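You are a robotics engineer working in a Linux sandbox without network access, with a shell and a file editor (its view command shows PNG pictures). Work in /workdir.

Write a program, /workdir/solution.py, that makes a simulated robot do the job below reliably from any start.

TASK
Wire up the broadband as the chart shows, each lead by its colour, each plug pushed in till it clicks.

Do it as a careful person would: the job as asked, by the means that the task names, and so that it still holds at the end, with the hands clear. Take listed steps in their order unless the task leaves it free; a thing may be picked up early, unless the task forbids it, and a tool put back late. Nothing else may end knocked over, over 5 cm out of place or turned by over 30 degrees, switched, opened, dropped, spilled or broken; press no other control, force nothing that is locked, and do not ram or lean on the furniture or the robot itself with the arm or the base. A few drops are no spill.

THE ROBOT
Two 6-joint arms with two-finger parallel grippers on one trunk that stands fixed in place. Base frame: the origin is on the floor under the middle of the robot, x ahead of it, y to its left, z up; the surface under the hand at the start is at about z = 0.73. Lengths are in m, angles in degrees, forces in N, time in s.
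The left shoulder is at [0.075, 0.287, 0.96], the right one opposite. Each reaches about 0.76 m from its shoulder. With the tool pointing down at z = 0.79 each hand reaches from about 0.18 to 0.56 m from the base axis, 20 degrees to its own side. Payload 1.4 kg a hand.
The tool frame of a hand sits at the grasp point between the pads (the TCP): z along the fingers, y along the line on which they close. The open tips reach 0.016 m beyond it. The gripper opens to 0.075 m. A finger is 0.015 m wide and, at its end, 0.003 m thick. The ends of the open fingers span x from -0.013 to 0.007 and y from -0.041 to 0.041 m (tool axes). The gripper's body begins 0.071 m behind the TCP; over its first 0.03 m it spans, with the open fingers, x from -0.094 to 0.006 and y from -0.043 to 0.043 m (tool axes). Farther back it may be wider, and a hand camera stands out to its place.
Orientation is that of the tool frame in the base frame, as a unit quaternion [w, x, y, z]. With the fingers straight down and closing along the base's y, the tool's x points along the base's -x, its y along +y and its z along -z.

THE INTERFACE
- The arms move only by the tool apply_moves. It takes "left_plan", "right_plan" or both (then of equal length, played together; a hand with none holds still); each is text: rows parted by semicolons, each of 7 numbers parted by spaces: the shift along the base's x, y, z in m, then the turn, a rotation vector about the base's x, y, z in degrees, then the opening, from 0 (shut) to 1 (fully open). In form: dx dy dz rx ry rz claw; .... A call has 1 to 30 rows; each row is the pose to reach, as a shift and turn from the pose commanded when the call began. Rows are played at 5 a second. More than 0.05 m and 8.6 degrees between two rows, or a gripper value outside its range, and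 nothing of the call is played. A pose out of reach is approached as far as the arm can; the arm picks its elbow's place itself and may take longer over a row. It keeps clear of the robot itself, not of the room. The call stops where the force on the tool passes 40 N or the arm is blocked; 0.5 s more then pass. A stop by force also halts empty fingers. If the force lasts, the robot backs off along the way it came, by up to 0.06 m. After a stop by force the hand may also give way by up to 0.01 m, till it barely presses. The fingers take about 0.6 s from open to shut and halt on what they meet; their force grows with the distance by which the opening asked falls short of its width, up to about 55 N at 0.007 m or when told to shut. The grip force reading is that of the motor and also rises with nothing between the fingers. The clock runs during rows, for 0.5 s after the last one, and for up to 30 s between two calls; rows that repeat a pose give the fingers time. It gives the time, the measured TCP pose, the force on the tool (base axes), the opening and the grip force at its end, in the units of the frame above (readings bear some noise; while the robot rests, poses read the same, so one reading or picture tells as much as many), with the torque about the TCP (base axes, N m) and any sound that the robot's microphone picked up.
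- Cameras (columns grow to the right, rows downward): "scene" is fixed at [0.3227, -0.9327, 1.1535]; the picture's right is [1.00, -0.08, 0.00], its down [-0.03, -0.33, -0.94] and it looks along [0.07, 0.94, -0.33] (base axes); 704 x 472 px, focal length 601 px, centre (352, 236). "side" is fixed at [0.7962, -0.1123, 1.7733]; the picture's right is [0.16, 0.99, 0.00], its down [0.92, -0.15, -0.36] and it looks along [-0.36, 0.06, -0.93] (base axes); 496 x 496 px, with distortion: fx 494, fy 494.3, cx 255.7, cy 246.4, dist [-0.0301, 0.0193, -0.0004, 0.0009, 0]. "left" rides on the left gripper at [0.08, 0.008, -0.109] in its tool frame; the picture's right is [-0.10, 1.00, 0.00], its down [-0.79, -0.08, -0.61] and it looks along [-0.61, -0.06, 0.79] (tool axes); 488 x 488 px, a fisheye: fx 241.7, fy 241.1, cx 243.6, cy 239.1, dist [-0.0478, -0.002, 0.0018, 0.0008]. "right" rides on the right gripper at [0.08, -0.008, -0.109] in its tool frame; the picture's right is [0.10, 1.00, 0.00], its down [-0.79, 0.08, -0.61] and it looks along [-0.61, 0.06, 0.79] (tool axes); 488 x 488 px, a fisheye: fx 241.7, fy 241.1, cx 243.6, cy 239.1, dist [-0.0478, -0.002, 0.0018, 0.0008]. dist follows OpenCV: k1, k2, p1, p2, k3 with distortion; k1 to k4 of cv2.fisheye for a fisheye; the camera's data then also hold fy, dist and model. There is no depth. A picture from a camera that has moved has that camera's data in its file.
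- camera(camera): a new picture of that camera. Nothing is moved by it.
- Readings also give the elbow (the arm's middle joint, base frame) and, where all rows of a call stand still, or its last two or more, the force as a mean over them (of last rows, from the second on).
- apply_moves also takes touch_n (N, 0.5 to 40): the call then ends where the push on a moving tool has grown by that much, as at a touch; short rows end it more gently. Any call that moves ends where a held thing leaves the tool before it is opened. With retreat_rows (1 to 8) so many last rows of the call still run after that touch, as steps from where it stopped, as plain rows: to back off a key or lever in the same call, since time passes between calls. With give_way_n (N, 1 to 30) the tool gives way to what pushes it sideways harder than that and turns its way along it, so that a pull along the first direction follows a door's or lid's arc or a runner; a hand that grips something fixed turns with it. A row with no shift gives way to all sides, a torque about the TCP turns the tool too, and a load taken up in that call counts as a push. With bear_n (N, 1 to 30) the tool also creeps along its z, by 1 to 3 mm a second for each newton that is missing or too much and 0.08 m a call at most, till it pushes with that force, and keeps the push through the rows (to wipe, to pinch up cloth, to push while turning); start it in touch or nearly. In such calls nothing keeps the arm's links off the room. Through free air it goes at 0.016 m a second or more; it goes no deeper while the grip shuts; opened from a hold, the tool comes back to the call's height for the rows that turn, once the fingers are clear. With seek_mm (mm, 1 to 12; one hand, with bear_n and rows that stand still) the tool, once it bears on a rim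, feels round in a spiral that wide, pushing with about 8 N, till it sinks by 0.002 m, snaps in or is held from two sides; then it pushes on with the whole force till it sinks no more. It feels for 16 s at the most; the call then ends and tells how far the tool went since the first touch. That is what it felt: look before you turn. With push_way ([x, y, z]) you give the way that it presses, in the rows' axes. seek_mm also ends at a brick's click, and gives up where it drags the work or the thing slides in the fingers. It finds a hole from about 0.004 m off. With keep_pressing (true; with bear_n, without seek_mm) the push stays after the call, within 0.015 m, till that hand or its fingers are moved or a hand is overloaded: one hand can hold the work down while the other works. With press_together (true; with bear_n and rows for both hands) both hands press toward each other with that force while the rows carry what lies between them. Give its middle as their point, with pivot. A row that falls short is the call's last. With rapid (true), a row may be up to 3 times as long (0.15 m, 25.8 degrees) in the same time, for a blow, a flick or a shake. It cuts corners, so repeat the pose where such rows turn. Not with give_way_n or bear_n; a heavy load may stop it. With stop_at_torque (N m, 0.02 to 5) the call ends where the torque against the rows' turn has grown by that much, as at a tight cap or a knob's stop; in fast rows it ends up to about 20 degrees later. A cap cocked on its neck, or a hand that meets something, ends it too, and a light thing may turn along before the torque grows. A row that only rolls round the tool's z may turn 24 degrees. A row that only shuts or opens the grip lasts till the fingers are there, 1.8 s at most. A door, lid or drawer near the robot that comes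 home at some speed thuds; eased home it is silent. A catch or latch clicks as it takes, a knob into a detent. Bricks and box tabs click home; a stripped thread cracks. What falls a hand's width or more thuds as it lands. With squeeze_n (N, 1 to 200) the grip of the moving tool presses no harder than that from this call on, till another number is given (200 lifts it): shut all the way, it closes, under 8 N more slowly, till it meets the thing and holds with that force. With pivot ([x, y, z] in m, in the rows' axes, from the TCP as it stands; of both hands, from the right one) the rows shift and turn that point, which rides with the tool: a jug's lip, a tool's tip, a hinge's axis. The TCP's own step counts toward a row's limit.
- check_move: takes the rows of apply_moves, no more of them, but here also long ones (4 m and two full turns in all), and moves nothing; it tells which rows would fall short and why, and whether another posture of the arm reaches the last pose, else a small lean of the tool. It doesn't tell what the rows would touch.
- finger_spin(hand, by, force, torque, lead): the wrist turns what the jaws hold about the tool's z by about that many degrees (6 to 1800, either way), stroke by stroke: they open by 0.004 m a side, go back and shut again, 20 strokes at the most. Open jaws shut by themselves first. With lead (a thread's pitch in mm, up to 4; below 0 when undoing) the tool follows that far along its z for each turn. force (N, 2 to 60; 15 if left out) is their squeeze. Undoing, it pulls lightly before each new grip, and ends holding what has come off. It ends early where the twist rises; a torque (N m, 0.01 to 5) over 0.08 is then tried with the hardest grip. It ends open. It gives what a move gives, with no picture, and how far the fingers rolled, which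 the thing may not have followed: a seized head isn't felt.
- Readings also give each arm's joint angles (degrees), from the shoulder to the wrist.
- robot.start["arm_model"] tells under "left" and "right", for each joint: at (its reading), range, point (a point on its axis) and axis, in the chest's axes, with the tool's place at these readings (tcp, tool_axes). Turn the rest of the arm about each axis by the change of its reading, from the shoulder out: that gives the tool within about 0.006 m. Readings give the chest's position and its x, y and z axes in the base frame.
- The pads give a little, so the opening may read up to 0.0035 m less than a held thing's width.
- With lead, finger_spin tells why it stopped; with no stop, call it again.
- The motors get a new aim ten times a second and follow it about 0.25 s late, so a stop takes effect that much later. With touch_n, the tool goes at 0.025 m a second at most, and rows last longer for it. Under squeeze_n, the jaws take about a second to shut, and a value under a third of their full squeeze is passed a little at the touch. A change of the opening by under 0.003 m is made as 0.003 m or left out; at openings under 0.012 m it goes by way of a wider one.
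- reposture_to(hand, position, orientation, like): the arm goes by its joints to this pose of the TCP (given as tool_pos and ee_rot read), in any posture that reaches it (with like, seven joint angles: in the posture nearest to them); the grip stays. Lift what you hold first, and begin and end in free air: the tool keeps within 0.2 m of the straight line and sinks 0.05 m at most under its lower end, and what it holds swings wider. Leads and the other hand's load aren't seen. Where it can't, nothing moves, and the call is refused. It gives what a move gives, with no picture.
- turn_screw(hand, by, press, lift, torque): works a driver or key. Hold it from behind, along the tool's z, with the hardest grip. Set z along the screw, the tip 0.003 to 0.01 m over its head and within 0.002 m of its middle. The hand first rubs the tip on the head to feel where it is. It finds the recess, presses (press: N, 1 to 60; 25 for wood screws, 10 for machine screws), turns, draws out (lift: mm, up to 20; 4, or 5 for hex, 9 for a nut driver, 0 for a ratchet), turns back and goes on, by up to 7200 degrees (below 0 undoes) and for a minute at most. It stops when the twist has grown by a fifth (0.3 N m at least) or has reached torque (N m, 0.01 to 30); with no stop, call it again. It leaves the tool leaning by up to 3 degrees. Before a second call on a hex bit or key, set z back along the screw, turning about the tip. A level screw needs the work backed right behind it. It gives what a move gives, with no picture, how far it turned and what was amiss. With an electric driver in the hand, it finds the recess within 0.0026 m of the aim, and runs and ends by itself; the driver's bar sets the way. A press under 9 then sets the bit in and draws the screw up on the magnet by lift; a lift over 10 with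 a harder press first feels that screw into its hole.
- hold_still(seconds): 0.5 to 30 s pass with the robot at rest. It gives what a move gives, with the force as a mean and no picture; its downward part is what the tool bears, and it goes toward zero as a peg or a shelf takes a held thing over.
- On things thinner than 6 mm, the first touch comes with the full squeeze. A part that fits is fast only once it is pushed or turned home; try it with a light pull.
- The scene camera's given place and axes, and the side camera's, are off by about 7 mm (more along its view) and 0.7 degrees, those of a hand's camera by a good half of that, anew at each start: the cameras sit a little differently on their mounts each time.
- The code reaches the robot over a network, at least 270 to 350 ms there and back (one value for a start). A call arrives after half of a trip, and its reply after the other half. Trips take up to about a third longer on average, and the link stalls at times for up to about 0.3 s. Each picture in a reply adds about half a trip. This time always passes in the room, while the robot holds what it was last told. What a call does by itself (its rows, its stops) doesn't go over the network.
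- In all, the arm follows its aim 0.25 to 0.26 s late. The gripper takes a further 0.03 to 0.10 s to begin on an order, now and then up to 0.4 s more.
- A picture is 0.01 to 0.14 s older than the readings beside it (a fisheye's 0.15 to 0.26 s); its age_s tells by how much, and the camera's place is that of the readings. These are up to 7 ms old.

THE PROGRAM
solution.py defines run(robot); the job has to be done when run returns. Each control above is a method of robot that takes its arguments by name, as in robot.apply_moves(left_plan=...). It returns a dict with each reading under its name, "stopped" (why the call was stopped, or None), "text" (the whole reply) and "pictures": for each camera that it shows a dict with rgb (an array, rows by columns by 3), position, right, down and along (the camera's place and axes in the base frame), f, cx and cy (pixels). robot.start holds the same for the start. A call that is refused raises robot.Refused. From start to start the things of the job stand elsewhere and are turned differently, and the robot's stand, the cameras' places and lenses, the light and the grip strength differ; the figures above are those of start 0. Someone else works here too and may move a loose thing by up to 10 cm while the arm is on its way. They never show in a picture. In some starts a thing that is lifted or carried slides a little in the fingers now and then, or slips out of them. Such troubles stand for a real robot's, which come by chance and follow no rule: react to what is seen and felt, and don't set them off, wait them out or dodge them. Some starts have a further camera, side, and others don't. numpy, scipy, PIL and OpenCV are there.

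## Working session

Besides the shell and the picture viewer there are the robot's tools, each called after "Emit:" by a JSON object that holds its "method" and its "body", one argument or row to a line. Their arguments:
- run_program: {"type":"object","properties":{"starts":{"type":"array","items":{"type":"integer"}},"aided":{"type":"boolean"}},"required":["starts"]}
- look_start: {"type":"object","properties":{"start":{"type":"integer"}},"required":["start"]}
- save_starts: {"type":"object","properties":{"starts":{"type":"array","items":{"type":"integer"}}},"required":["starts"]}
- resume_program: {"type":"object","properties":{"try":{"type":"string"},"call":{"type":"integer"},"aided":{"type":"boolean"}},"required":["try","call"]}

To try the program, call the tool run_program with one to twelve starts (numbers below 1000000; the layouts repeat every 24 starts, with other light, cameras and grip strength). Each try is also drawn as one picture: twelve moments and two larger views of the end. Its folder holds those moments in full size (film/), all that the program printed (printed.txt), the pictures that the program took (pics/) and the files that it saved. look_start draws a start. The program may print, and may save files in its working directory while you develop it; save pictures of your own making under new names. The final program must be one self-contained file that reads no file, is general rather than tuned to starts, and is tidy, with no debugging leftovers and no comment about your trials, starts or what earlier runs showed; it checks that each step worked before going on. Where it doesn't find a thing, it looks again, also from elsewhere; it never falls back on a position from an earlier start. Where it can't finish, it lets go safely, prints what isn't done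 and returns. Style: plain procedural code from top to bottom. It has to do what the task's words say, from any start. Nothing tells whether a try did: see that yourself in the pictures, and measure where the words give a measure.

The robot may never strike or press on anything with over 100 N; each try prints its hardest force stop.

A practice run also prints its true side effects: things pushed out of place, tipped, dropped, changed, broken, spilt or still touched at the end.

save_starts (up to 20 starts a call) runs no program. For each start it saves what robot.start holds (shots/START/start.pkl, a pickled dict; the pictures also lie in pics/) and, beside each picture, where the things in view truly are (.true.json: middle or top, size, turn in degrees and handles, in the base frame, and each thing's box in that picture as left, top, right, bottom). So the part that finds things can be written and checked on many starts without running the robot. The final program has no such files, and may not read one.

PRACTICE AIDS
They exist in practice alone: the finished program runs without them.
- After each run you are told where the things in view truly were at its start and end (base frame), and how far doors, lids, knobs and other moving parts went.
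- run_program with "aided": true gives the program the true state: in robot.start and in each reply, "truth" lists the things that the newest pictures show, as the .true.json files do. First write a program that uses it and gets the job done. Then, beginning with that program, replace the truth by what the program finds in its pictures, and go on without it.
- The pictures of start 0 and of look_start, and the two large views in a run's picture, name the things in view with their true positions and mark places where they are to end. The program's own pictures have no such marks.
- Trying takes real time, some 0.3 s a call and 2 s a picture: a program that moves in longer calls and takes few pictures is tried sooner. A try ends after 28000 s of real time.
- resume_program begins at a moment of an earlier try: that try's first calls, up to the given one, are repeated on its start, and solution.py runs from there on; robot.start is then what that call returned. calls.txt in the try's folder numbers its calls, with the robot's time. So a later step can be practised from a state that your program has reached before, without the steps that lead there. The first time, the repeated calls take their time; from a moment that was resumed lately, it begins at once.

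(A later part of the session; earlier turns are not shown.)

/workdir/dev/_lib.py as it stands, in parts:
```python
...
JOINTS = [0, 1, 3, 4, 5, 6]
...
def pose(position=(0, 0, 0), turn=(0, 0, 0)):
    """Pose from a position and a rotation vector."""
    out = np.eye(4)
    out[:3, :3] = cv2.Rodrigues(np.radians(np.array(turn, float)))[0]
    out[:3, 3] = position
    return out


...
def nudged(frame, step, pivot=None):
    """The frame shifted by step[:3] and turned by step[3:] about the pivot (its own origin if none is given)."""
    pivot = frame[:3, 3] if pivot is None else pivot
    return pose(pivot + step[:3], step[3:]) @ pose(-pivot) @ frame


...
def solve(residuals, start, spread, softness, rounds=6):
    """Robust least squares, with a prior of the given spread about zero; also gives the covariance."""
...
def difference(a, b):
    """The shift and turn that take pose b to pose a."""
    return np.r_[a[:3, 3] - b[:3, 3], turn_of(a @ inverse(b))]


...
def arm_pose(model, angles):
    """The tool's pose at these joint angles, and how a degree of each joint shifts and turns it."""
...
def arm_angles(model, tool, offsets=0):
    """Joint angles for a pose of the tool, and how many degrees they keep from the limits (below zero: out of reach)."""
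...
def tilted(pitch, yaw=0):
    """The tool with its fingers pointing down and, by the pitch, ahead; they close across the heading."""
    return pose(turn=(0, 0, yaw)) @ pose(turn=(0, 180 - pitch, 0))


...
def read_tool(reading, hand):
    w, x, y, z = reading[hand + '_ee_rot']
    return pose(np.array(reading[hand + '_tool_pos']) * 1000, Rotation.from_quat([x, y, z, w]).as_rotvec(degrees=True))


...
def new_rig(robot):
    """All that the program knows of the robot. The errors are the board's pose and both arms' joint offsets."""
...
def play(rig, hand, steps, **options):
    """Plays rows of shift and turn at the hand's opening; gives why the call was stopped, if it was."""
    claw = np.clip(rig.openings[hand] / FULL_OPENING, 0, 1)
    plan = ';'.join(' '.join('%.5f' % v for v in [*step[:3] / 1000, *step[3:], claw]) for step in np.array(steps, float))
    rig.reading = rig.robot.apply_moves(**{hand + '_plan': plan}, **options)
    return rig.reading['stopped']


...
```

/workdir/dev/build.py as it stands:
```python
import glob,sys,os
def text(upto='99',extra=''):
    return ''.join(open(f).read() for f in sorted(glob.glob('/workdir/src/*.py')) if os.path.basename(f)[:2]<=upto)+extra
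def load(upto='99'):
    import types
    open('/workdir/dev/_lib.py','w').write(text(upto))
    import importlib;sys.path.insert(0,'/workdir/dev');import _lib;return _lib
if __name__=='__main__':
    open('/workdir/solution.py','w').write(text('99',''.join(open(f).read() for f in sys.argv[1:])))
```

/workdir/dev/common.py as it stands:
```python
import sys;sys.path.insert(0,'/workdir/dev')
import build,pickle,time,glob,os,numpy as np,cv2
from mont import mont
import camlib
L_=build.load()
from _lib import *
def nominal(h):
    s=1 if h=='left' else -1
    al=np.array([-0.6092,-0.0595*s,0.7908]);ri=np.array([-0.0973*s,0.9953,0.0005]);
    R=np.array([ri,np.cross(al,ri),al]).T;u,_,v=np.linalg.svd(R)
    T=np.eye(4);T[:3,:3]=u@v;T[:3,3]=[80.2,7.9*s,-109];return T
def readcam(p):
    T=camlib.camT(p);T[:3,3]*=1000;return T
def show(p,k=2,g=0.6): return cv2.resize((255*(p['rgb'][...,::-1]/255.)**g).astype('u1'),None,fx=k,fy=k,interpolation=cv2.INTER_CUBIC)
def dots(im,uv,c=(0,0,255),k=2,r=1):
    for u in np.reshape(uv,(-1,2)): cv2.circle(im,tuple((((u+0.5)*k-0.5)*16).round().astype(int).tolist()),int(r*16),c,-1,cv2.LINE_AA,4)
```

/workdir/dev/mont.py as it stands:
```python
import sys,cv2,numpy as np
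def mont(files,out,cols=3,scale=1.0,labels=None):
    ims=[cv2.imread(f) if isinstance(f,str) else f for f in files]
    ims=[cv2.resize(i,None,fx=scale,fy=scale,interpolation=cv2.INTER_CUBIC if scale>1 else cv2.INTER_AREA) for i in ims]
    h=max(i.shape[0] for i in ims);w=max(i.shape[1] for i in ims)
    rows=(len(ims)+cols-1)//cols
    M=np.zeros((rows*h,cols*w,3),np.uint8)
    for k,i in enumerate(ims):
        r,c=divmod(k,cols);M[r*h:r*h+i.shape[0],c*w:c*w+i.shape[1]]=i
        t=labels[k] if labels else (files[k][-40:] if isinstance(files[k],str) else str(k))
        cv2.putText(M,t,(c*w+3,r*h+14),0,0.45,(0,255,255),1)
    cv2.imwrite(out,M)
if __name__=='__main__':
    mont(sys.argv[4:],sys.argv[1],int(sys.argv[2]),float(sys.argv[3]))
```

View /workdir/view/a.png

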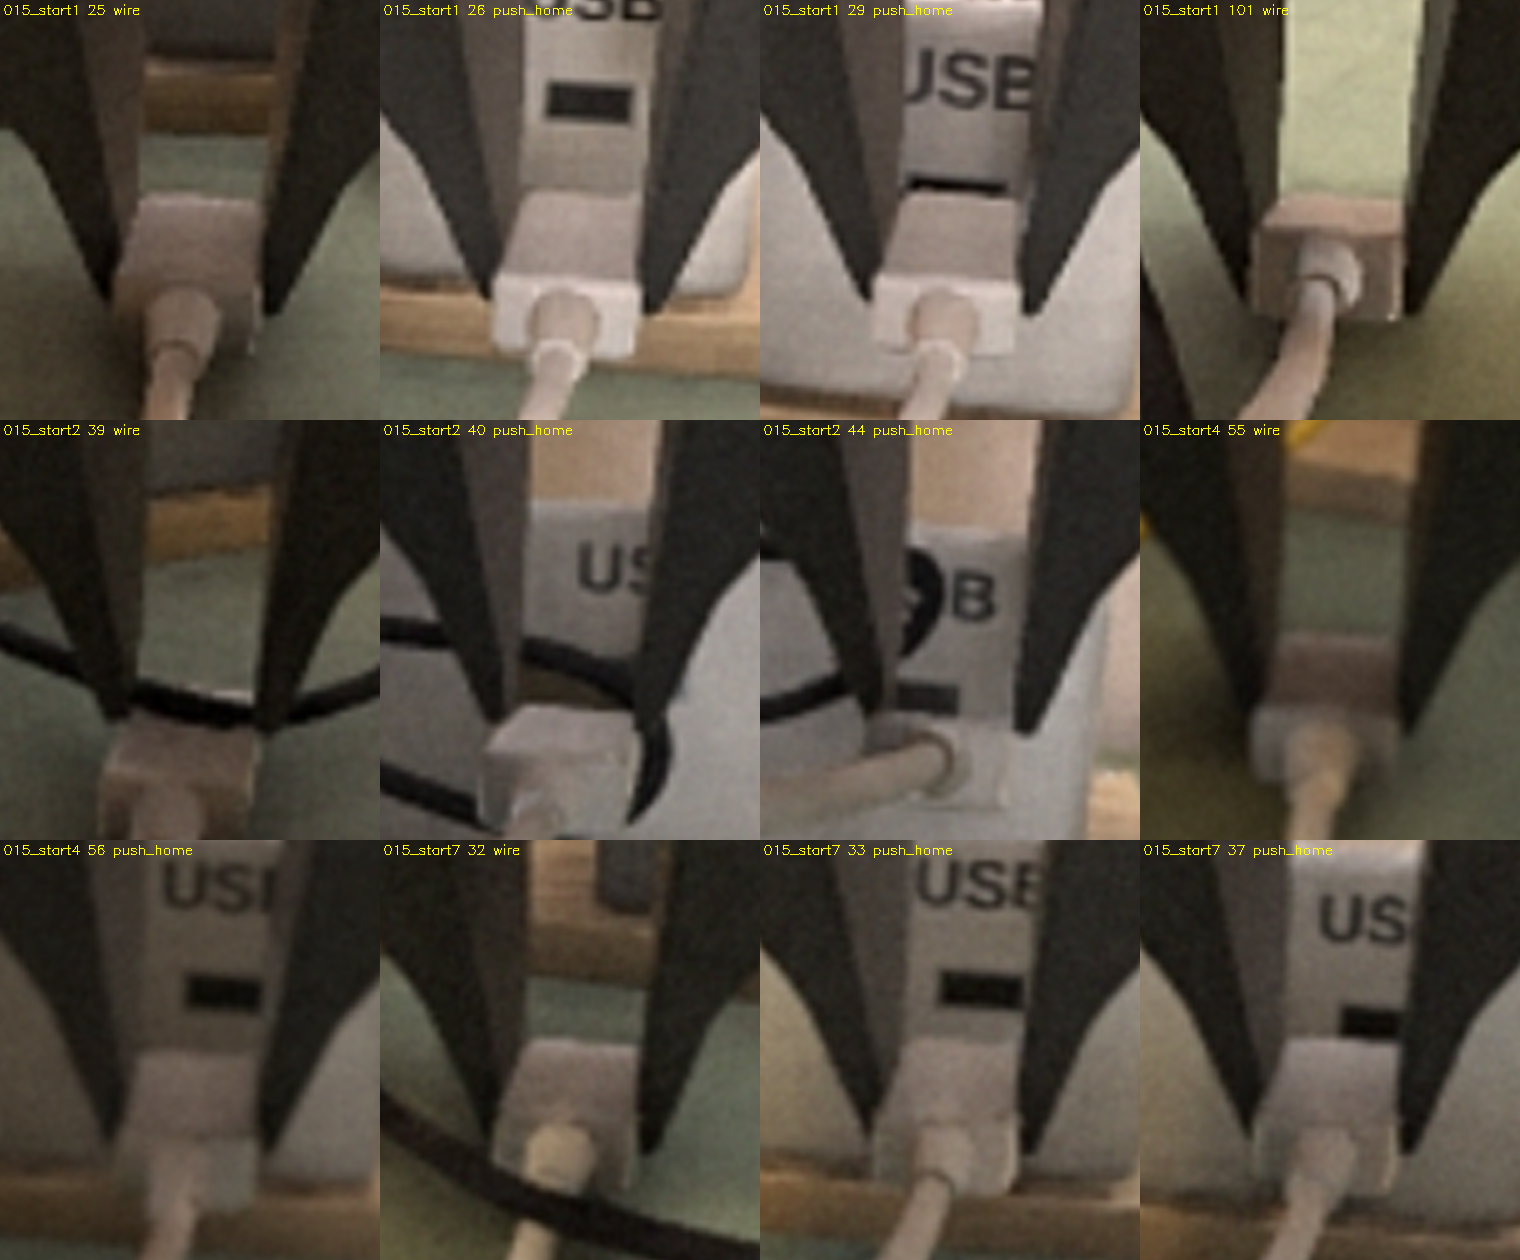

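```bash
cd /workdir && grep -h -A2 "stopped in" runs/015_start*/log.txt | grep -E "mv " | sed 's/array//g; s/(the readings are from.*)//; s/the commanded pose is now the measured one//; s/w [0-9.]*.0 g[0-9]*//' | cut -c1-250 | head -40; grep -h "passed its limit" runs/015_start7/log.txt | head -1 | cut -c130-600
```

```text
[56 87s]   mv press r 27 [ 0.  0.  0. -0.  0. -0.] short [-6.2   0.4  -0.5  -0.24  0.48  0.03] F [-2.8 -0.2 -1.5]   ['heard: snap', 'stopped in row 18 (right hand): the arm was blocked; ']
[57 88s]   mv set_grip r 2 [0. 0. 0. 0. 0. 0.] short [-4.5   0.3  -1.1  -0.11  1.71  0.07] F [ 1.5 -0.1  0.8] w 25.0/25 g0  
[112 171s]   mv press r 27 [ 0.  0.  0. -0. -0. -0.] short [20.6  -5.4   7.9  -0.92 -5.24 -0.05] F [-6.2  0.8  0.5]   ['stopped in row 18 (right hand): the arm was blocked; ']
[113 173s]   mv push_home r 3 [-14.65  -5.19  -0.86  -0.99  -5.11   0.46] short [-27.05   1.51 -10.46   0.51   6.05  -0.72] F [ 0.8  0.3 -0.8]   
[132 201s]   mv press r 27 [0. 0. 0. 0. 0. 0.] short [ 7.6  -1.5   4.5  -0.97 -2.24  0.08] F [-1.8  0.1  0.7]   ['stopped in row 17 (right hand): the force on the tool passed its limit at 40 N ; ']
[133 202s]   mv push_home r 3 [-22.94  -2.18  -2.1   -1.5   -3.38   0.4 ] short [-11.94  -0.98  -7.2    0.38   3.05  -0.94] F [ 1.6 -1.1 -0.8]   
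[144 222s]   mv press r 27 [0. 0. 0. 0. 0. 0.] short [13.3  -4.    8.6  -0.46 -3.9   0.39] F [-4.   0.4  1.6]   ['stopped in row 19 (right hand): the arm was blocked; ']
[145 223s]   mv push_home r 3 [-17.04  -5.31   9.41  -0.77  -4.87   0.4 ] short [-20.04   0.49 -10.69   0.58   4.46  -0.49] F [ 1.8 -0.1 -0.7]   
[157 243s]   mv press r 27 [ 0.  0.  0.  0.  0. -0.] short [19.3  -4.7   8.9  -0.92 -5.38 -0.09] F [-6.3  1.6 -0.5]   ['stopped in row 18 (right hand): the arm was blocked; ']
[158 245s]   mv push_home r 3 [-7.8  -6.84  7.49 -1.37 -7.04  0.35] short [-23.8    0.86  -9.11   0.9    5.78  -0.79] F [ 2.5 -0.5 -0.7]   
[198 308s]   mv press r 27 [0. 0. 0. 0. 0. 0.] short [-3.6   2.5  -0.2  -0.21  0.26 -0.08] F [-4.   0.1 -4.1]   ['heard: snap', 'stopped in row 18 (right hand): the force on the tool passed its limit at 40 N ; ']
[199 310s]   mv set_grip r 2 [0. 0. 0. 0. 0. 0.] short [-3.    1.   -0.6   0.09  1.34  0.51] F [ 0.4  0.3 -0.7] w 24.2/24 g0  
[312 486s]   mv press l 27 [ 0.  0.  0. -0. -0.  0.] short [-3.4  -1.   -0.2   0.8  -0.48  0.1 ] F [-2.7  2.1  0. ]   ['heard: snap', 'stopped in row 19 (left hand): the arm was blocked; ']
[313 488s]   mv set_grip l 2 [0. 0. 0. 0. 0. 0.] short [-6.3   2.1  -1.5   0.14  2.04 -0.41] F [ 1.1 -1.2  0.9] w 26.9/27 g0  
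[382 592s]   mv press r 27 [ 0.  0.  0.  0. -0. -0.] short [ 7.    6.6   1.2   1.72 -3.51 -0.61] F [-4.5 -1.6  0.2]   ['stopped in row 16 (right hand): the force on the tool passed its limit at 40 N ; ']
[383 594s]   mv push_home r 3 [-23.53   5.83   0.02   2.32  -5.74  -1.33] short [-10.83   0.83   2.32  -0.29   2.69   0.74] F [ 1.7  0.2 -0.2]   
[404 624s]   mv press r 27 [ 0.  0.  0. -0. -0. -0.] short [ 8.9   6.8   2.8   1.51 -3.76 -0.67] F [-4.2 -0.6 -0.1]   ['stopped in row 17 (right hand): the force on the tool passed its limit at 40 N ; ']
[405 626s]   mv push_home r 3 [-21.6    5.64  -0.48   2.53  -5.78  -1.44] short [-14.3   -0.66  -0.18  -0.41   3.16   0.87] F [ 3.4  0.9 -0.9]   
[421 650s]   mv press r 27 [ 0.  0.  0. -0. -0. -0.] short [-8.5   0.4   0.4  -0.25  0.37  0.04] F [-3.3 -0.6 -2.4]   ['heard: snap', 'stopped in row 18 (right hand): the force on the tool passed its limit at 40 N ; ']
[422 652s]   mv set_grip r 2 [0. 0. 0. 0. 0. 0.] short [-3.1   1.6  -1.3   0.57  1.22  0.56] F [1.  1.  0.6] w 26.9/27 g0  
[117 186s]   mv press r 27 [ 0.  0.  0. -0.  0. -0.] short [19.4   0.5   7.5   0.24 -4.93  0.53] F [-6.6 -1.  -0.2]   ['stopped in row 18 (right hand): the arm was blocked; ']
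[118 188s]   mv push_home r 3 [-11.42   1.25   2.92   0.02  -5.98   0.56] short [-24.92   0.85  -9.28  -0.27   6.02   0.4 ] F [ 0.9  0.3 -1.6]   
[137 217s]   mv press r 27 [ 0.  0.  0. -0.  0.  0.] short [-4.6  -0.8   0.    0.07  0.36 -0.22] F [-2.6  0.5 -3.5]   ['heard: snap', 'stopped in row 18 (right hand): the force on the tool passed its limit at 40 N ; ']
[138 218s]   mv set_grip r 2 [0. 0. 0. 0. 0. 0.] short [-0.7   0.8  -0.1  -0.11  0.36 -0.04] F [1.7 1.6 0.3] w 24.8/25 g0  
[169 264s]   mv press r 21 [11.6  -0.01  0.09  0.    0.    0.  ] short [ 2.1  -6.21 -0.21 -3.16 -1.23 -0.56] F [ 0.4  0.4 -1.9]   ['stopped in row 14 (right hand): the force on the tool passed its limit at 40 N ; ']
[170 271s]   mv press r 27 [ 0.  0.  0.  0. -0.  0.] short [-1.4   0.9  -1.2   0.18  1.28  0.12] F [ 6.1 -1.6 -3.8]   
[190 304s]   mv push_home r 4 [-36.94  -1.    -7.48  -0.05   0.08  -0.12] short [-1.44 -0.7   1.62  0.4   0.35  0.24] F [ 1.   1.  -1.9]   ['stopped in row 4 (right hand): the held thing left the tool; ']
[191 306s]   mv set_grip r 2 [0. 0. 0. 0. 0. 0.] short [-0.2  -8.7   1.3  -1.22 -0.14 -1.14] F [-1.6  1.3  0.7] w 27.9/28 g0  
[192 308s]   mv let_go r 5 [-15.38   0.11  43.7   -0.03  -0.    -0.  ] short [-0.58  6.71  0.2   1.04  0.23  0.93] F [ 1.4 -0.8 -0.5] w 28.0/28 g0  
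[228 372s]   mv press r 27 [ 0.  0.  0.  0. -0. -0.] short [ 1.    0.1  -1.   -0.24 -0.87  0.03] F [-5.2 -0.8 -2. ]   ['stopped in row 19 (right hand): the arm was blocked; ']
[229 373s]   mv push_home r 4 [-37.91   1.69  -4.64  -0.05  -1.03   0.29] short [-33.21  -1.01  -2.54  -1.01   7.05   0.4 ] F [ 17.2   1.6 -14.4]   
[248 403s]   mv press r 27 [ 0.  0.  0.  0. -0.  0.] short [-0.2   0.   -0.8   0.08 -0.72 -0.22] F [-4.1 -0.2 -3.1]   ['stopped in row 18 (right hand): the arm was blocked; ']
[249 405s]   mv push_home r 4 [-37.65  -0.15  -4.99  -0.01  -1.18  -0.31] short [-8.55  0.45 -3.39 -0.35  2.43  0.22] F [ 1.4  0.1 -1.4]   
[263 429s]   mv press r 27 [ 0.  0.  0. -0.  0. -0.] short [-1.7   0.9   0.   -0.15 -0.    0.07] F [-4.3  0.3 -1.1]   ['stopped in row 18 (right hand): the arm was blocked; ']
[264 430s]   mv push_home r 4 [-39.58   0.51  -4.02  -0.03  -0.75   0.29] short [-12.18   0.61  -4.92  -0.61   3.01   0.12] F [ 1.4 -0.3 -0.1]   
[273 448s]   mv press r 27 [ 0.  0.  0. -0. -0.  0.] short [21.8   3.1   9.4   1.2  -5.34 -1.24] F [-3.3 -1.1 -0.3]   ['stopped in row 16 (right hand): the force on the tool passed its limit at 40 N ; ']
[274 449s]   mv push_home r 3 [-8.79  1.31  7.35  1.19 -7.65 -1.6 ] short [-27.19   0.11  -8.05  -0.51   5.85   0.59] F [ 1.7 -1.3 -0.6]   
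[295 481s]   mv press r 27 [ 0.  0.  0.  0. -0.  0.] short [15.9   1.7   6.8   0.92 -3.94 -0.09] F [-3.1  0.   0.7]   ['stopped in row 16 (right hand): the force on the tool passed its limit at 40 N ; ']
[296 483s]   mv push_home r 3 [-14.45   5.45   8.85   1.29  -5.93  -0.11] short [-21.55   0.95  -7.25  -0.38   4.35   0.59] F [ 1.2  0.6 -0.7]   
[313 510s]   mv press r 27 [ 0.  0.  0. -0. -0.  0.] short [ 0.   -0.2  -0.7  -0.07 -0.51 -0.15] F [-3.9  0.5 -3.5]   ['stopped in row 18 (right hand): the arm was blocked; ']
 ['stopped in row 16 (left hand): the force on the tool passed its limit at 40 N (the readings are from after the stop); the commanded pose is now the measured one']
```

```bash
cd /workdir/dev && cat > t_fric.py <<'E'
from common import *
import re
import matplotlib
E
python -c "import matplotlib" ; cat > t_fric.py <<'E'
from common import *
import re
run=sys.argv[1]
L=pickle.load(open('/workdir/runs/%s/log.pkl'%run,'rb'))
at={e['call']:e for e in L}
rows=[]
for l in open('/workdir/runs/%s/log.txt'%run):
    m=re.match(r'\[(\d+) .*?mv (\w+) (\w) (\d+) \[(.*?)\] short \[(.*?)\]',l)
    if m: rows.append((int(m[1]),m[2],m[3],np.array(m[5].split(),float),np.array(m[6].split(),float)))
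    elif 'PRESS' in l: rows.append(None)
np.set_printoptions(precision=2,suppress=True,linewidth=200)
n=0;E=None
for r in rows:
    if r is None or r[1]!='push_home':
        if E is not None: print();n+=1
        E=None
        if n>=int(sys.argv[2]): break
        continue
    c,_,h,step,short=r
    e=min(L,key=lambda e:abs(e['call']-c)+100*(e['h'][0]!=h));hand=e['h']
    J=arm_pose(e['state']['models'][hand],np.array(e['r'][hand+'_joint angles'])[JOINTS])[1]
    if np.linalg.norm(step[:3])>40: continue
    if E is None: E=np.zeros(6);print(hand,e['socket'],'mm/deg',np.linalg.norm(J[:3],axis=0))
    E=E+np.linalg.solve(J,short)
    print('cmd',np.linalg.solve(J,step),'dq',np.linalg.solve(J,step-short),'e',E)
E
python t_fric.py 015_start4 3
```

```text
left ('ROUTER', 'PHONE') mm/deg [7.95 8.24 8.43 4.25 2.91 0.77]
cmd [-1.21  3.76 -7.56  3.85 -1.13 -1.06] dq [-1.17  3.36 -6.9   3.52 -1.08 -0.76] e [-0.04  0.4  -0.66  0.33 -0.05 -0.3 ]
cmd [-0.04  0.4  -0.66  0.33 -0.06 -0.31] dq [-0.01  0.5  -1.15  1.11 -0.15 -0.42] e [-0.07  0.3  -0.17 -0.44  0.04 -0.19]
cmd [-0.03 -0.1   0.49 -0.78  0.09  0.11] dq [-0.14 -0.07  0.44 -0.89 -0.11  0.09] e [ 0.04  0.27 -0.11 -0.33  0.24 -0.17]
cmd [ 0.1  -0.03  0.06  0.1   0.2   0.01] dq [-0.01 -0.    0.01 -0.01 -0.01 -0.01] e [ 0.16  0.24 -0.06 -0.22  0.44 -0.14]
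cmd [ 0.12 -0.03  0.05  0.11  0.2   0.02] dq [ 0.2   0.01  0.26 -0.25  0.57  0.04] e [ 0.08  0.2  -0.26  0.13  0.08 -0.15]
cmd [-0.11 -0.06 -0.37  0.52 -0.3  -0.06] dq [-0.12  0.07 -0.58  1.1  -0.1  -0.04] e [ 0.09  0.07 -0.06 -0.45 -0.13 -0.17]
cmd [ 0.01 -0.13  0.21 -0.58 -0.21 -0.02] dq [ 0.12  0.    0.14 -0.65 -0.03  0.09] e [-0.03 -0.06  0.01 -0.38 -0.3  -0.28]
cmd [-0.11 -0.13  0.07  0.07 -0.17 -0.11] dq [ 0.02 -0.01  0.02 -0.01  0.01  0.01] e [-0.16 -0.18  0.06 -0.3  -0.49 -0.41]
cmd [-0.13 -0.12  0.05  0.08 -0.18 -0.13] dq [-0.16 -0.06  0.12  0.14 -0.69 -0.31] e [-0.13 -0.25 -0.01 -0.36  0.03 -0.23]
cmd [ 0.03 -0.06 -0.07 -0.06  0.51  0.18] dq [-0.02  0.01  0.04 -0.07  0.37 -0.01] e [-0.08 -0.32 -0.12 -0.34  0.17 -0.03]
cmd [-0.12 -0.11 -0.06 -0.08 -0.1   0.02] dq [-0.06 -0.37  0.64 -0.79  0.04  0.13] e [-0.13 -0.06 -0.82  0.37  0.03 -0.14]
cmd [-0.05  0.26 -0.7   0.71 -0.14 -0.11] dq [-0.06  0.09 -1.27  1.46  0.01 -0.05] e [-0.12  0.11 -0.24 -0.38 -0.12 -0.2 ]
cmd [ 0.01  0.17  0.58 -0.74 -0.15 -0.06] dq [ 0.04  0.11  0.17 -0.41 -0.05  0.04] e [-0.15  0.18  0.16 -0.71 -0.22 -0.3 ]
cmd [-0.03  0.07  0.4  -0.33 -0.1  -0.1 ] dq [-0.08  0.07  0.77 -0.85 -0.07 -0.18] e [-0.1   0.17 -0.21 -0.19 -0.24 -0.23]
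cmd [ 0.05 -0.   -0.37  0.52 -0.02  0.08] dq [-0.06  0.03 -0.07  0.23 -0.13  0.23] e [ 0.01  0.14 -0.51  0.1  -0.14 -0.39]

left ('ROUTER', 'WAN') mm/deg [8.29 8.53 8.34 4.25 2.92 0.77]
cmd [-1.55  4.5  -7.43  3.14 -0.63 -1.48] dq [-1.49  4.1  -6.47  2.48 -0.77 -1.14] e [-0.05  0.4  -0.95  0.65  0.15 -0.33]
cmd [-0.05  0.4  -0.95  0.65  0.15 -0.33] dq [ 0.03  0.48 -1.23  0.96  0.12 -0.57] e [-0.14  0.32 -0.67  0.35  0.18 -0.09]
cmd [-0.08 -0.08  0.28 -0.3   0.03  0.24] dq [-0.06  0.04 -0.11  0.15 -0.11  0.21] e [-0.16  0.21 -0.28 -0.1   0.32 -0.06]
cmd [-0.02 -0.13  0.42 -0.46  0.14  0.03] dq [-0.17 -0.01  0.1  -0.2   0.02  0.05] e [-0.02  0.09  0.03 -0.36  0.44 -0.08]
cmd [ 0.14 -0.12  0.31 -0.26  0.12 -0.02] dq [ 0.16 -0.02  0.19 -0.21  0.31 -0.04] e [-0.03 -0.01  0.16 -0.41  0.25 -0.06]
cmd [ 0.14 -0.15  0.18 -0.17 -0.13  0.03] dq [ 0.06  0.05 -0.08  0.15 -0.    0.08] e [ 0.04 -0.2   0.42 -0.74  0.12 -0.11]
cmd [ 0.07 -0.2   0.27 -0.32 -0.13 -0.05] dq [ 0.   -0.07  0.77 -1.01 -0.2  -0.22] e [ 0.11 -0.33 -0.08 -0.04  0.2   0.06]
cmd [ 0.07 -0.13 -0.5   0.69  0.07  0.17] dq [ 0.05 -0.09 -0.38  0.88  0.04  0.21] e [ 0.12 -0.36 -0.21 -0.23  0.23  0.02]
cmd [ 0.01 -0.03 -0.13 -0.19  0.03 -0.04] dq [-0.04  0.01 -0.49  0.04 -0.1  -0.05] e [ 0.17 -0.41  0.15 -0.46  0.36  0.03]
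cmd [ 0.05 -0.04  0.36 -0.23  0.13  0.01] dq [ 0.02 -0.09  0.29 -0.31  0.05 -0.  ] e [ 0.2  -0.36  0.21 -0.39  0.45  0.05]
cmd [ 0.09  0.01  0.03  0.1  -0.05  0.01] dq [ 0.03  0.05  0.3  -0.2   0.08  0.02] e [ 0.26 -0.4  -0.05 -0.09  0.32  0.04]
cmd [ 0.06 -0.04 -0.27  0.3  -0.13 -0.  ] dq [ 0.16  0.02 -0.04  0.04  0.05  0.03] e [ 0.16 -0.46 -0.28  0.17  0.14  0.01]
cmd [-0.1  -0.06 -0.22  0.26 -0.18 -0.03] dq [-0.16  0.03 -0.38  0.33 -0.38 -0.29] e [ 0.23 -0.54 -0.12  0.1   0.35  0.27]

right ('FIBRE', 'LAN') mm/deg [10.44 10.5   8.14  4.18  2.91  0.77]
cmd [ -1.53   5.29 -11.44   5.73  -0.83  -1.14] dq [ -1.49   5.42 -11.72   5.9   -0.96  -1.22] e [-0.03 -0.14  0.28 -0.17  0.13  0.08]
cmd [-0.03 -0.14  0.28 -0.17  0.13  0.08] dq [-0.1  -0.02 -0.01 -0.   -0.07 -0.08] e [ 0.04 -0.25  0.56 -0.34  0.32  0.23]
cmd [ 0.07 -0.12  0.28 -0.17  0.19  0.16] dq [ 0.11 -0.07  0.17  0.22  0.47  0.12] e [-0.   -0.3   0.68 -0.72  0.04  0.27]
cmd [-0.04 -0.06  0.14 -0.39 -0.28  0.05] dq [ 0.01  0.05  0.34 -0.6  -0.22  0.18] e [-0.05 -0.41  0.48 -0.51 -0.02  0.14]
cmd [-0.05 -0.11 -0.2   0.21 -0.06 -0.14] dq [-0.04 -0.05  0.07  0.1  -0.07  0.01] e [-0.06 -0.47  0.2  -0.4  -0.01 -0.  ]
cmd [ 0.06 -0.16 -0.28  0.2   0.05 -0.08] dq [-0.01 -0.13 -0.64  0.77 -0.01 -0.01] e [ 0.01 -0.5   0.57 -0.97  0.05 -0.08]
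cmd [ 0.07 -0.03  0.38 -0.57  0.06 -0.08] dq [ 0.06  0.09  0.15 -0.48  0.12 -0.04] e [ 0.02 -0.62  0.8  -1.06 -0.02 -0.11]
Traceback (most recent call last):
  File "<string>", line 1, in <module>
    import matplotlib
ModuleNotFoundError: No module named 'matplotlib'
```

```bash
cd /workdir && cat > dev/e6.py <<'E'

import pickle
np.set_printoptions(precision=2, suppress=True, linewidth=250, legacy='1.25')
def run(robot):
    rig=new_rig(robot);hand='right';f=open('log.txt','w');R=[]
    cmd=[read_tool(rig.reading,hand)]
    def go(rows,tag):
        rows=np.array(rows,float);play(rig,hand,rows);cmd[0]=nudged(cmd[0],rows[-1]);rec(tag)
    def rec(tag):
        q=np.array(rig.reading[hand+'_joint angles'])[JOINTS];m=rig.models[hand]
        qc=arm_angles(m,cmd[0])[0];qr=arm_angles(m,read_tool(rig.reading,hand))[0]
        print('%-8s t%.1f'%(tag,rig.reading['time_s']),'err',difference(read_tool(rig.reading,hand),cmd[0]),'dq',qr-qc,'q',q,file=f,flush=True)
    def still(n):
        for _ in range(n): rig.reading=robot.hold_still(seconds=0.5);rec('still')
    def step(v,n=1,pad=1,tag=None):
        v=np.r_[v,np.zeros(6-len(v))];go([v*min(k/n,1) for k in range(1,n+1+pad)],tag or str(v[:3]))
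    step(difference(pose((480,-250,850))@tilted(36),cmd[0]),12,tag='go');still(3)
    step([25,0,0],2);still(3)
    for k in range(4): step([3,0,0]);still(1)
    for k in range(4): step([0,1,0]);still(1)
    for k in range(4): step([0,0,1]);still(1)
    for k in range(6): step([0,0,-1])
    for k in range(6): step([-1,0,0])
    step([-30,0,0],2);still(2)
    step([25,0,0],8);still(2)
    for k in range(4): step([3,0,0],3)
    step([-30,0,0],2,4);still(2)
    step([25,0,0],4,4);still(2)
    for k in range(4): step([3,0,0],1,4)
E
python dev/build.py dev/e6.py
```

```text
(no output)
```

Emit:
{"method": "run_program", "body": {
  "starts": [1]
}}

```text
start 1: the program ran to its end; ended at 93 s after 64 calls; force stops 0; side effects: none; picture: runs/016_start1/film.png
truly, at the start (base frame, m): yellow lead middle [0.351, -0.116, 0.732]; yellow plug middle [0.423, -0.005, 0.736], turned -54.0 degrees; yellow plug middle [0.479, -0.083, 0.736], turned -54.0 degrees; blue lead middle [0.321, 0.086, 0.732]; blue plug middle [0.436, 0.151, 0.736], turned -82.0 degrees; blue plug middle [0.45, 0.056, 0.736], turned -82.0 degrees; black lead middle [0.337, -0.332, 0.733]; black plug middle [0.449, -0.27, 0.736], turned -85.0 degrees; black plug middle [0.466, -0.366, 0.736], turned -85.0 degrees; red lead middle [0.32, 0.262, 0.732]; red plug middle [0.449, 0.29, 0.736], turned -99.0 degrees; red plug middle [0.433, 0.195, 0.736], turned -99.0 degrees; white lead middle [0.361, -0.282, 0.732]; white plug middle [0.482, -0.232, 0.735], turned -89.0 degrees; white plug middle [0.482, -0.328, 0.734], turned -89.0 degrees
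truly, at the end (base frame, m): yellow lead middle [0.351, -0.116, 0.732]; yellow plug middle [0.423, -0.005, 0.736], turned -54.0 degrees; yellow plug middle [0.479, -0.083, 0.736], turned -54.0 degrees; blue lead middle [0.321, 0.086, 0.732]; blue plug middle [0.436, 0.151, 0.736], turned -82.0 degrees; blue plug middle [0.45, 0.056, 0.736], turned -82.0 degrees; black lead middle [0.337, -0.332, 0.733]; black plug middle [0.449, -0.27, 0.736], turned -85.0 degrees; black plug middle [0.466, -0.366, 0.736], turned -85.0 degrees; red lead middle [0.32, 0.262, 0.732]; red plug middle [0.449, 0.29, 0.736], turned -99.0 degrees; red plug middle [0.433, 0.195, 0.736], turned -99.0 degrees; white lead middle [0.361, -0.282, 0.732]; white plug middle [0.482, -0.232, 0.735], turned -89.0 degrees; white plug middle [0.482, -0.328, 0.734], turned -89.0 degrees; wiring chart middle [0.844, -0.08, 0.837], turned -90.0 degrees
```

```bash
cd /workdir && cut -c1-135 runs/016_start1/log.txt
```

```text
go       t3.3 err [-0.4   0.9   3.2   0.18 -0.22  0.18] dq [ 0.05 -0.57  0.05  0.28 -0.2  -0.01] q [  8.   18.8 117.8   7.5  94.5   6.5
still    t4.7 err [-0.4   0.9   3.2   0.18 -0.22  0.18] dq [ 0.05 -0.57  0.05  0.28 -0.2  -0.01] q [  8.   18.8 117.8   7.5  94.5   6.5
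still    t6.0 err [-0.4   0.9   3.2   0.18 -0.22  0.18] dq [ 0.05 -0.57  0.05  0.28 -0.2  -0.01] q [  8.   18.8 117.8   7.5  94.5   6.5
still    t7.3 err [-0.4   0.9   3.1   0.18 -0.22  0.18] dq [ 0.05 -0.56  0.06  0.26 -0.2  -0.01] q [  8.   18.8 117.8   7.5  94.5   6.5
[25.  0.  0.] t8.8 err [-0.5  -1.    0.8  -0.   -0.25  0.  ] dq [-0.12 -0.34  0.42 -0.34 -0.05 -0.12] q [  7.3  23.6 111.4   8.9  94.3 
still    t10.2 err [-0.5  -1.    0.9  -0.   -0.25  0.  ] dq [-0.12 -0.35  0.41 -0.32 -0.05 -0.12] q [  7.3  23.6 111.4   8.9  94.3   5.
still    t11.7 err [-0.4  -1.    0.9  -0.   -0.25  0.  ] dq [-0.13 -0.33  0.38 -0.31 -0.05 -0.12] q [  7.3  23.6 111.4   8.9  94.3   5.
still    t13.0 err [-0.4  -1.    0.9  -0.   -0.25  0.  ] dq [-0.13 -0.33  0.38 -0.31 -0.05 -0.12] q [  7.3  23.6 111.4   8.9  94.3   5.
[3. 0. 0.] t14.3 err [ 0.1  -0.9   1.2  -0.   -0.25  0.  ] dq [-0.12 -0.27  0.21 -0.2  -0.04 -0.12] q [  7.3  24.2 110.4   9.4  94.3   
still    t15.6 err [ 0.1  -0.9   1.2  -0.   -0.25  0.  ] dq [-0.12 -0.27  0.21 -0.2  -0.04 -0.12] q [  7.3  24.2 110.4   9.4  94.3   5.
[3. 0. 0.] t16.8 err [-0.3  -0.5   1.7  -0.   -0.25  0.  ] dq [-0.05 -0.39  0.26 -0.13 -0.01 -0.06] q [  7.3  24.7 109.6   9.7  94.3   
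still    t18.2 err [-0.3  -0.6   1.7  -0.   -0.25  0.  ] dq [-0.07 -0.39  0.26 -0.13 -0.01 -0.07] q [  7.3  24.7 109.6   9.7  94.3   5.
[3. 0. 0.] t19.4 err [ 0.1  -0.2   2.   -0.   -0.25  0.  ] dq [-0.02 -0.34  0.11 -0.03  0.02 -0.03] q [  7.3  25.3 108.6  10.1  94.3   
still    t20.7 err [ 0.1  -0.2   2.   -0.   -0.25  0.  ] dq [-0.02 -0.34  0.11 -0.03  0.02 -0.03] q [  7.3  25.3 108.6  10.1  94.3   5.
[3. 0. 0.] t22.0 err [-0.6  -0.3   1.4  -0.   -0.25  0.  ] dq [-0.02 -0.4   0.37 -0.22  0.01 -0.03] q [  7.2  25.8 108.   10.2  94.2   
still    t23.3 err [-0.5  -0.3   1.4  -0.   -0.25  0.  ] dq [-0.02 -0.38  0.34 -0.21  0.01 -0.04] q [  7.2  25.8 108.   10.2  94.2   5.
[0. 1. 0.] t24.6 err [-0.5  -0.7   1.3  -0.04 -0.11  0.11] dq [-0.09 -0.31  0.19  0.   -0.08 -0.19] q [  7.3  25.9 107.8  10.4  94.3   
still    t25.9 err [-0.5  -0.7   1.3  -0.04 -0.11  0.11] dq [-0.09 -0.31  0.19  0.   -0.08 -0.19] q [  7.3  25.9 107.8  10.4  94.3   5.
[0. 1. 0.] t27.2 err [-0.5  -1.2   1.3   0.04 -0.11  0.25] dq [-0.21 -0.33  0.23 -0.04 -0.29 -0.36] q [  7.4  25.9 107.8  10.4  94.3   
still    t28.5 err [-0.4  -1.2   1.3   0.04 -0.11  0.25] dq [-0.21 -0.31  0.2  -0.03 -0.29 -0.37] q [  7.4  25.9 107.8  10.4  94.3   5.
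[0. 1. 0.] t29.8 err [-0.7  -0.8   1.6   0.04 -0.11  0.25] dq [-0.15 -0.39  0.24  0.02 -0.25 -0.31] q [  7.5  25.9 107.7  10.4  94.3   
still    t31.1 err [-0.6  -0.7   1.6   0.04 -0.11  0.25] dq [-0.14 -0.37  0.21  0.03 -0.25 -0.3 ] q [  7.5  25.9 107.7  10.4  94.3   5.
[0. 1. 0.] t32.3 err [-0.5  -0.8   0.5  -0.04 -0.    0.11] dq [-0.11 -0.17  0.13  0.03 -0.1  -0.2 ] q [  7.6  26.1 107.7  10.4  94.4   
still    t33.7 err [-0.5  -0.7   0.6  -0.04 -0.    0.11] dq [-0.09 -0.18  0.12  0.05 -0.09 -0.18] q [  7.6  26.1 107.7  10.4  94.4   6.
[0. 0. 1.] t34.9 err [-0.9  -0.6  -0.5   0.04  0.11  0.25] dq [-0.13 -0.08  0.21 -0.05 -0.27 -0.28] q [  7.7  26.  107.7  10.6  94.4   
still    t36.2 err [-0.8  -0.6  -0.5   0.04  0.11  0.25] dq [-0.13 -0.07  0.19 -0.04 -0.27 -0.28] q [  7.7  26.  107.7  10.6  94.4   6.
[0. 0. 1.] t37.5 err [-0.3  -0.6  -0.3   0.04  0.11  0.25] dq [-0.14  0.01  0.02  0.05 -0.27 -0.29] q [  7.7  26.  107.4  10.9  94.4   
still    t38.9 err [-0.3  -0.6  -0.3   0.04  0.11  0.25] dq [-0.14  0.01  0.02  0.05 -0.27 -0.29] q [  7.7  26.  107.4  10.9  94.4   6.
[0. 0. 1.] t40.1 err [-0.4  -0.5  -0.8   0.04  0.25  0.25] dq [-0.13  0.12 -0.09  0.19 -0.28 -0.27] q [  7.7  26.  107.2  11.2  94.4   
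still    t41.5 err [-0.7  -0.1  -0.6   0.04  0.25  0.25] dq [-0.07  0.05 -0.04  0.22 -0.25 -0.22] q [  7.7  26.  107.2  11.2  94.4   6.
[0. 0. 1.] t42.7 err [-0.7  -0.5  -1.6   0.04  0.25  0.25] dq [-0.13  0.15  0.08  0.   -0.28 -0.27] q [  7.6  26.  107.2  11.2  94.4   
still    t44.0 err [-0.7  -0.5  -1.5   0.04  0.25  0.25] dq [-0.13  0.14  0.07  0.02 -0.28 -0.27] q [  7.6  26.  107.2  11.2  94.4   6.
[ 0.  0. -1.] t45.3 err [-0.6  -0.6  -0.6  -0.04  0.25  0.11] dq [-0.09  0.07 -0.07  0.24 -0.12 -0.16] q [  7.6  26.  107.2  11.2  94.4
[ 0.  0. -1.] t46.6 err [-0.5  -0.6   0.4  -0.04  0.25  0.11] dq [-0.09 -0.02 -0.19  0.46 -0.12 -0.16] q [  7.6  26.  107.2  11.2  94.4
[ 0.  0. -1.] t47.8 err [ 0.3  -0.4   1.3   0.07 -0.    0.14] dq [-0.11 -0.11 -0.17  0.26 -0.21 -0.17] q [  7.7  26.  107.2  11.   94.4
[ 0.  0. -1.] t49.1 err [ 0.4  -0.7   2.    0.07 -0.11  0.14] dq [-0.15 -0.23 -0.12  0.21 -0.22 -0.21] q [  7.7  26.1 107.4  10.7  94.4
[ 0.  0. -1.] t50.3 err [ 0.7  -0.7   2.3   0.07 -0.11  0.14] dq [-0.16 -0.21 -0.23  0.3  -0.22 -0.21] q [  7.6  26.2 107.4  10.6  94.4
[ 0.  0. -1.] t51.6 err [ 0.   -1.1   2.3   0.07 -0.11  0.14] dq [-0.2  -0.35 -0.01  0.22 -0.25 -0.25] q [  7.6  26.2 107.6  10.3  94.3
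[-1.  0.  0.] t52.8 err [ 0.2  -0.3   1.    0.07 -0.    0.14] dq [-0.1  -0.09 -0.12  0.19 -0.2  -0.16] q [  7.7  26.2 107.9  10.1  94.4
[-1.  0.  0.] t54.1 err [-0.1  -0.3  -0.2   0.04  0.25  0.25] dq [-0.11  0.11 -0.24  0.35 -0.27 -0.25] q [  7.7  26.2 108.1  10.1  94.4
[-1.  0.  0.] t55.3 err [ 0.   -0.5  -0.8   0.04  0.36  0.25] dq [-0.15  0.25 -0.34  0.42 -0.3  -0.28] q [  7.7  26.2 108.3  10.   94.4
[-1.  0.  0.] t56.5 err [ 0.1  -0.4  -1.6   0.04  0.36  0.25] dq [-0.13  0.36 -0.3   0.27 -0.3  -0.27] q [  7.8  26.2 108.5  10.   94.4
[-1.  0.  0.] t57.8 err [-0.4  -0.9  -1.8   0.04  0.47  0.25] dq [-0.2   0.33 -0.25  0.36 -0.35 -0.31] q [  7.7  25.9 108.8  10.   94.4
[-1.  0.  0.] t59.1 err [-0.2  -0.1  -2.    0.04  0.47  0.25] dq [-0.09  0.41 -0.32  0.35 -0.28 -0.22] q [  7.8  25.8 109.1   9.9  94.4
[-30.   0.   0.] t60.5 err [-1.   -0.3  -1.7  -0.07  0.62  0.22] dq [-0.07  0.32 -0.29  0.57 -0.18 -0.22] q [  8.5  20.2 117.3   7.4  9
still    t61.9 err [-1.   -0.3  -1.8  -0.07  0.62  0.22] dq [-0.07  0.33 -0.28  0.55 -0.18 -0.22] q [  8.5  20.2 117.3   7.4  94.8   6.
still    t63.2 err [-1.   -0.2  -1.8  -0.07  0.62  0.22] dq [-0.05  0.33 -0.28  0.55 -0.17 -0.21] q [  8.5  20.2 117.3   7.4  94.8   6.
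[25.  0.  0.] t65.9 err [-0.1   1.2   1.2   0.07 -0.25  0.14] dq [ 0.14 -0.26  0.2  -0.2  -0.03  0.02] q [  8.2  24.3 110.8   9.   94.7
still    t67.2 err [ 0.    1.1   1.2   0.11 -0.25  0.04] dq [ 0.13 -0.24  0.17 -0.19 -0.01  0.12] q [  8.1  24.3 110.8   9.   94.7   6.
still    t68.5 err [ 0.    1.1   1.3   0.11 -0.25  0.04] dq [ 0.13 -0.26  0.16 -0.17 -0.01  0.12] q [  8.1  24.3 110.8   9.   94.7   6.
[3. 0. 0.] t70.2 err [-0.4   0.5   1.5  -0.   -0.25  0.  ] dq [ 0.1  -0.36  0.27 -0.16  0.08  0.06] q [  8.   24.7 110.2   9.2  94.7   
[3. 0. 0.] t71.8 err [-0.2   0.5   1.4  -0.   -0.25  0.  ] dq [ 0.09 -0.31  0.22 -0.16  0.08  0.05] q [  8.   25.3 109.2   9.6  94.7   
[3. 0. 0.] t73.5 err [ 0.1   0.2   0.6  -0.   -0.25  0.  ] dq [ 0.04 -0.17  0.23 -0.31  0.05  0.01] q [  7.9  26.  108.4   9.8  94.7   
[3. 0. 0.] t75.1 err [-0.5   0.3   1.5  -0.   -0.25  0.  ] dq [ 0.07 -0.38  0.31 -0.18  0.07  0.03] q [  7.8  26.4 107.6  10.1  94.6   
[-30.   0.   0.] t77.2 err [ 0.3  -1.3  -2.5  -0.04  0.47  0.11] dq [-0.24  0.55 -0.35  0.25 -0.23 -0.26] q [  8.1  21.8 115.2   7.8  9
still    t78.6 err [ 0.3  -1.3  -2.5  -0.04  0.62  0.11] dq [-0.25  0.62 -0.53  0.5  -0.25 -0.26] q [  8.2  21.8 115.2   7.8  94.7   6.
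still    t79.9 err [ 0.2  -1.3  -2.5  -0.04  0.62  0.11] dq [-0.24  0.6  -0.5   0.49 -0.25 -0.26] q [  8.2  21.8 115.2   7.8  94.7   6.
[25.  0.  0.] t82.4 err [-0.7  -0.2   0.8  -0.   -0.25  0.  ] dq [-0.   -0.35  0.45 -0.35  0.03 -0.02] q [  7.8  25.4 109.2   9.4  94.6
still    t83.7 err [-0.7  -0.2   0.8  -0.   -0.25  0.  ] dq [-0.   -0.35  0.45 -0.35  0.03 -0.02] q [  7.8  25.4 109.2   9.4  94.6   6.
still    t85.0 err [-0.6  -0.2   0.8  -0.   -0.25  0.  ] dq [-0.   -0.33  0.42 -0.34  0.03 -0.02] q [  7.8  25.4 109.2   9.4  94.6   6.
[3. 0. 0.] t86.9 err [-0.6  -0.8   1.5  -0.   -0.25  0.  ] dq [-0.09 -0.43  0.39 -0.22 -0.02 -0.09] q [  7.7  26.  108.3   9.8  94.6   
[3. 0. 0.] t88.8 err [-0.2  -0.3   0.7  -0.   -0.25  0.  ] dq [-0.03 -0.25  0.33 -0.33  0.01 -0.04] q [  7.7  26.7 107.3  10.1  94.6   
[3. 0. 0.] t90.6 err [-0.8   0.1   1.3  -0.   -0.25  0.  ] dq [ 0.04 -0.42  0.43 -0.26  0.05  0.01] q [  7.7  27.1 106.6  10.4  94.6   
[3. 0. 0.] t92.7 err [-0.6   0.    0.5  -0.   -0.11  0.  ] dq [ 0.02 -0.22  0.27 -0.15  0.02  0.01] q [  7.7  27.8 105.6  10.7  94.5   
```

```bash
cd /workdir && grep -E "^\[(430|477|505|506) |^\[48[6-9] " runs/015_start2/log.txt | grep -E "LOOK|INSPECT" | cut -c1-150; cd dev; python - <<'E'
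from common import *
L=pickle.load(open('/workdir/runs/015_start2/log.pkl','rb'))
print([(i,e['call']) for i,e in enumerate(L) if e['tag']=='inspect' and 425<e['call']<495])
E
```

```text
[430 696s] LOOK #102 inspect left marks 14 tool [-157.11   70.55  101.72] corr [ 0.7   3.91 -1.96  0.64 -0.88 -0.09] sd [0.32 0.62 0.51 0.05 0.12 0.11
[430 696s] INSPECT left 36 None [-146.   72.] 26 true-est nose [ -2.45 -12.16  -0.5 ] pitch/yaw [ 0. -5.]
[477 772s] LOOK #114 inspect right marks 13 tool [-107.24 -279.01  134.78] corr [ 2.34  2.7   1.89  0.74 -0.65 -0.12] sd [0.49 0.39 0.55 0.07 0.16 0.0
[477 772s] INSPECT right 10 None [-108. -280.] 123 true-est nose [-118.43  -15.84   41.72] pitch/yaw [-2.68 63.98]
[486 786s] LOOK #118 survey left marks 12 tool [-155.49  329.43  186.76] corr [ 0.98 -0.71  2.22 -0.36 -0.19  0.09] sd [0.66 0.47 0.68 0.07 0.16 0.09]
[488 790s] LOOK #119 inspect left marks 11 tool [-154.34   96.25  100.2 ] corr [ 0.23  1.14 -2.23  0.49 -0.64 -0.16] sd [0.44 0.49 0.59 0.07 0.14 0.11
[488 790s] INSPECT left 36 2.0000000000000004 [-148.   99.] 57 true-est nose [ 1.38  0.08 -0.5 ] pitch/yaw [0. 0.]
[505 815s] LOOK #122 push_home left marks 11 tool [-37.97 145.41  58.75] corr [-0.04 -0.34  0.9  -0.04  0.08 -0.03] sd [0.19 0.19 0.22 0.04 0.12 0.07]
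[(102, 430), (107, 441), (114, 477), (119, 488)]
```

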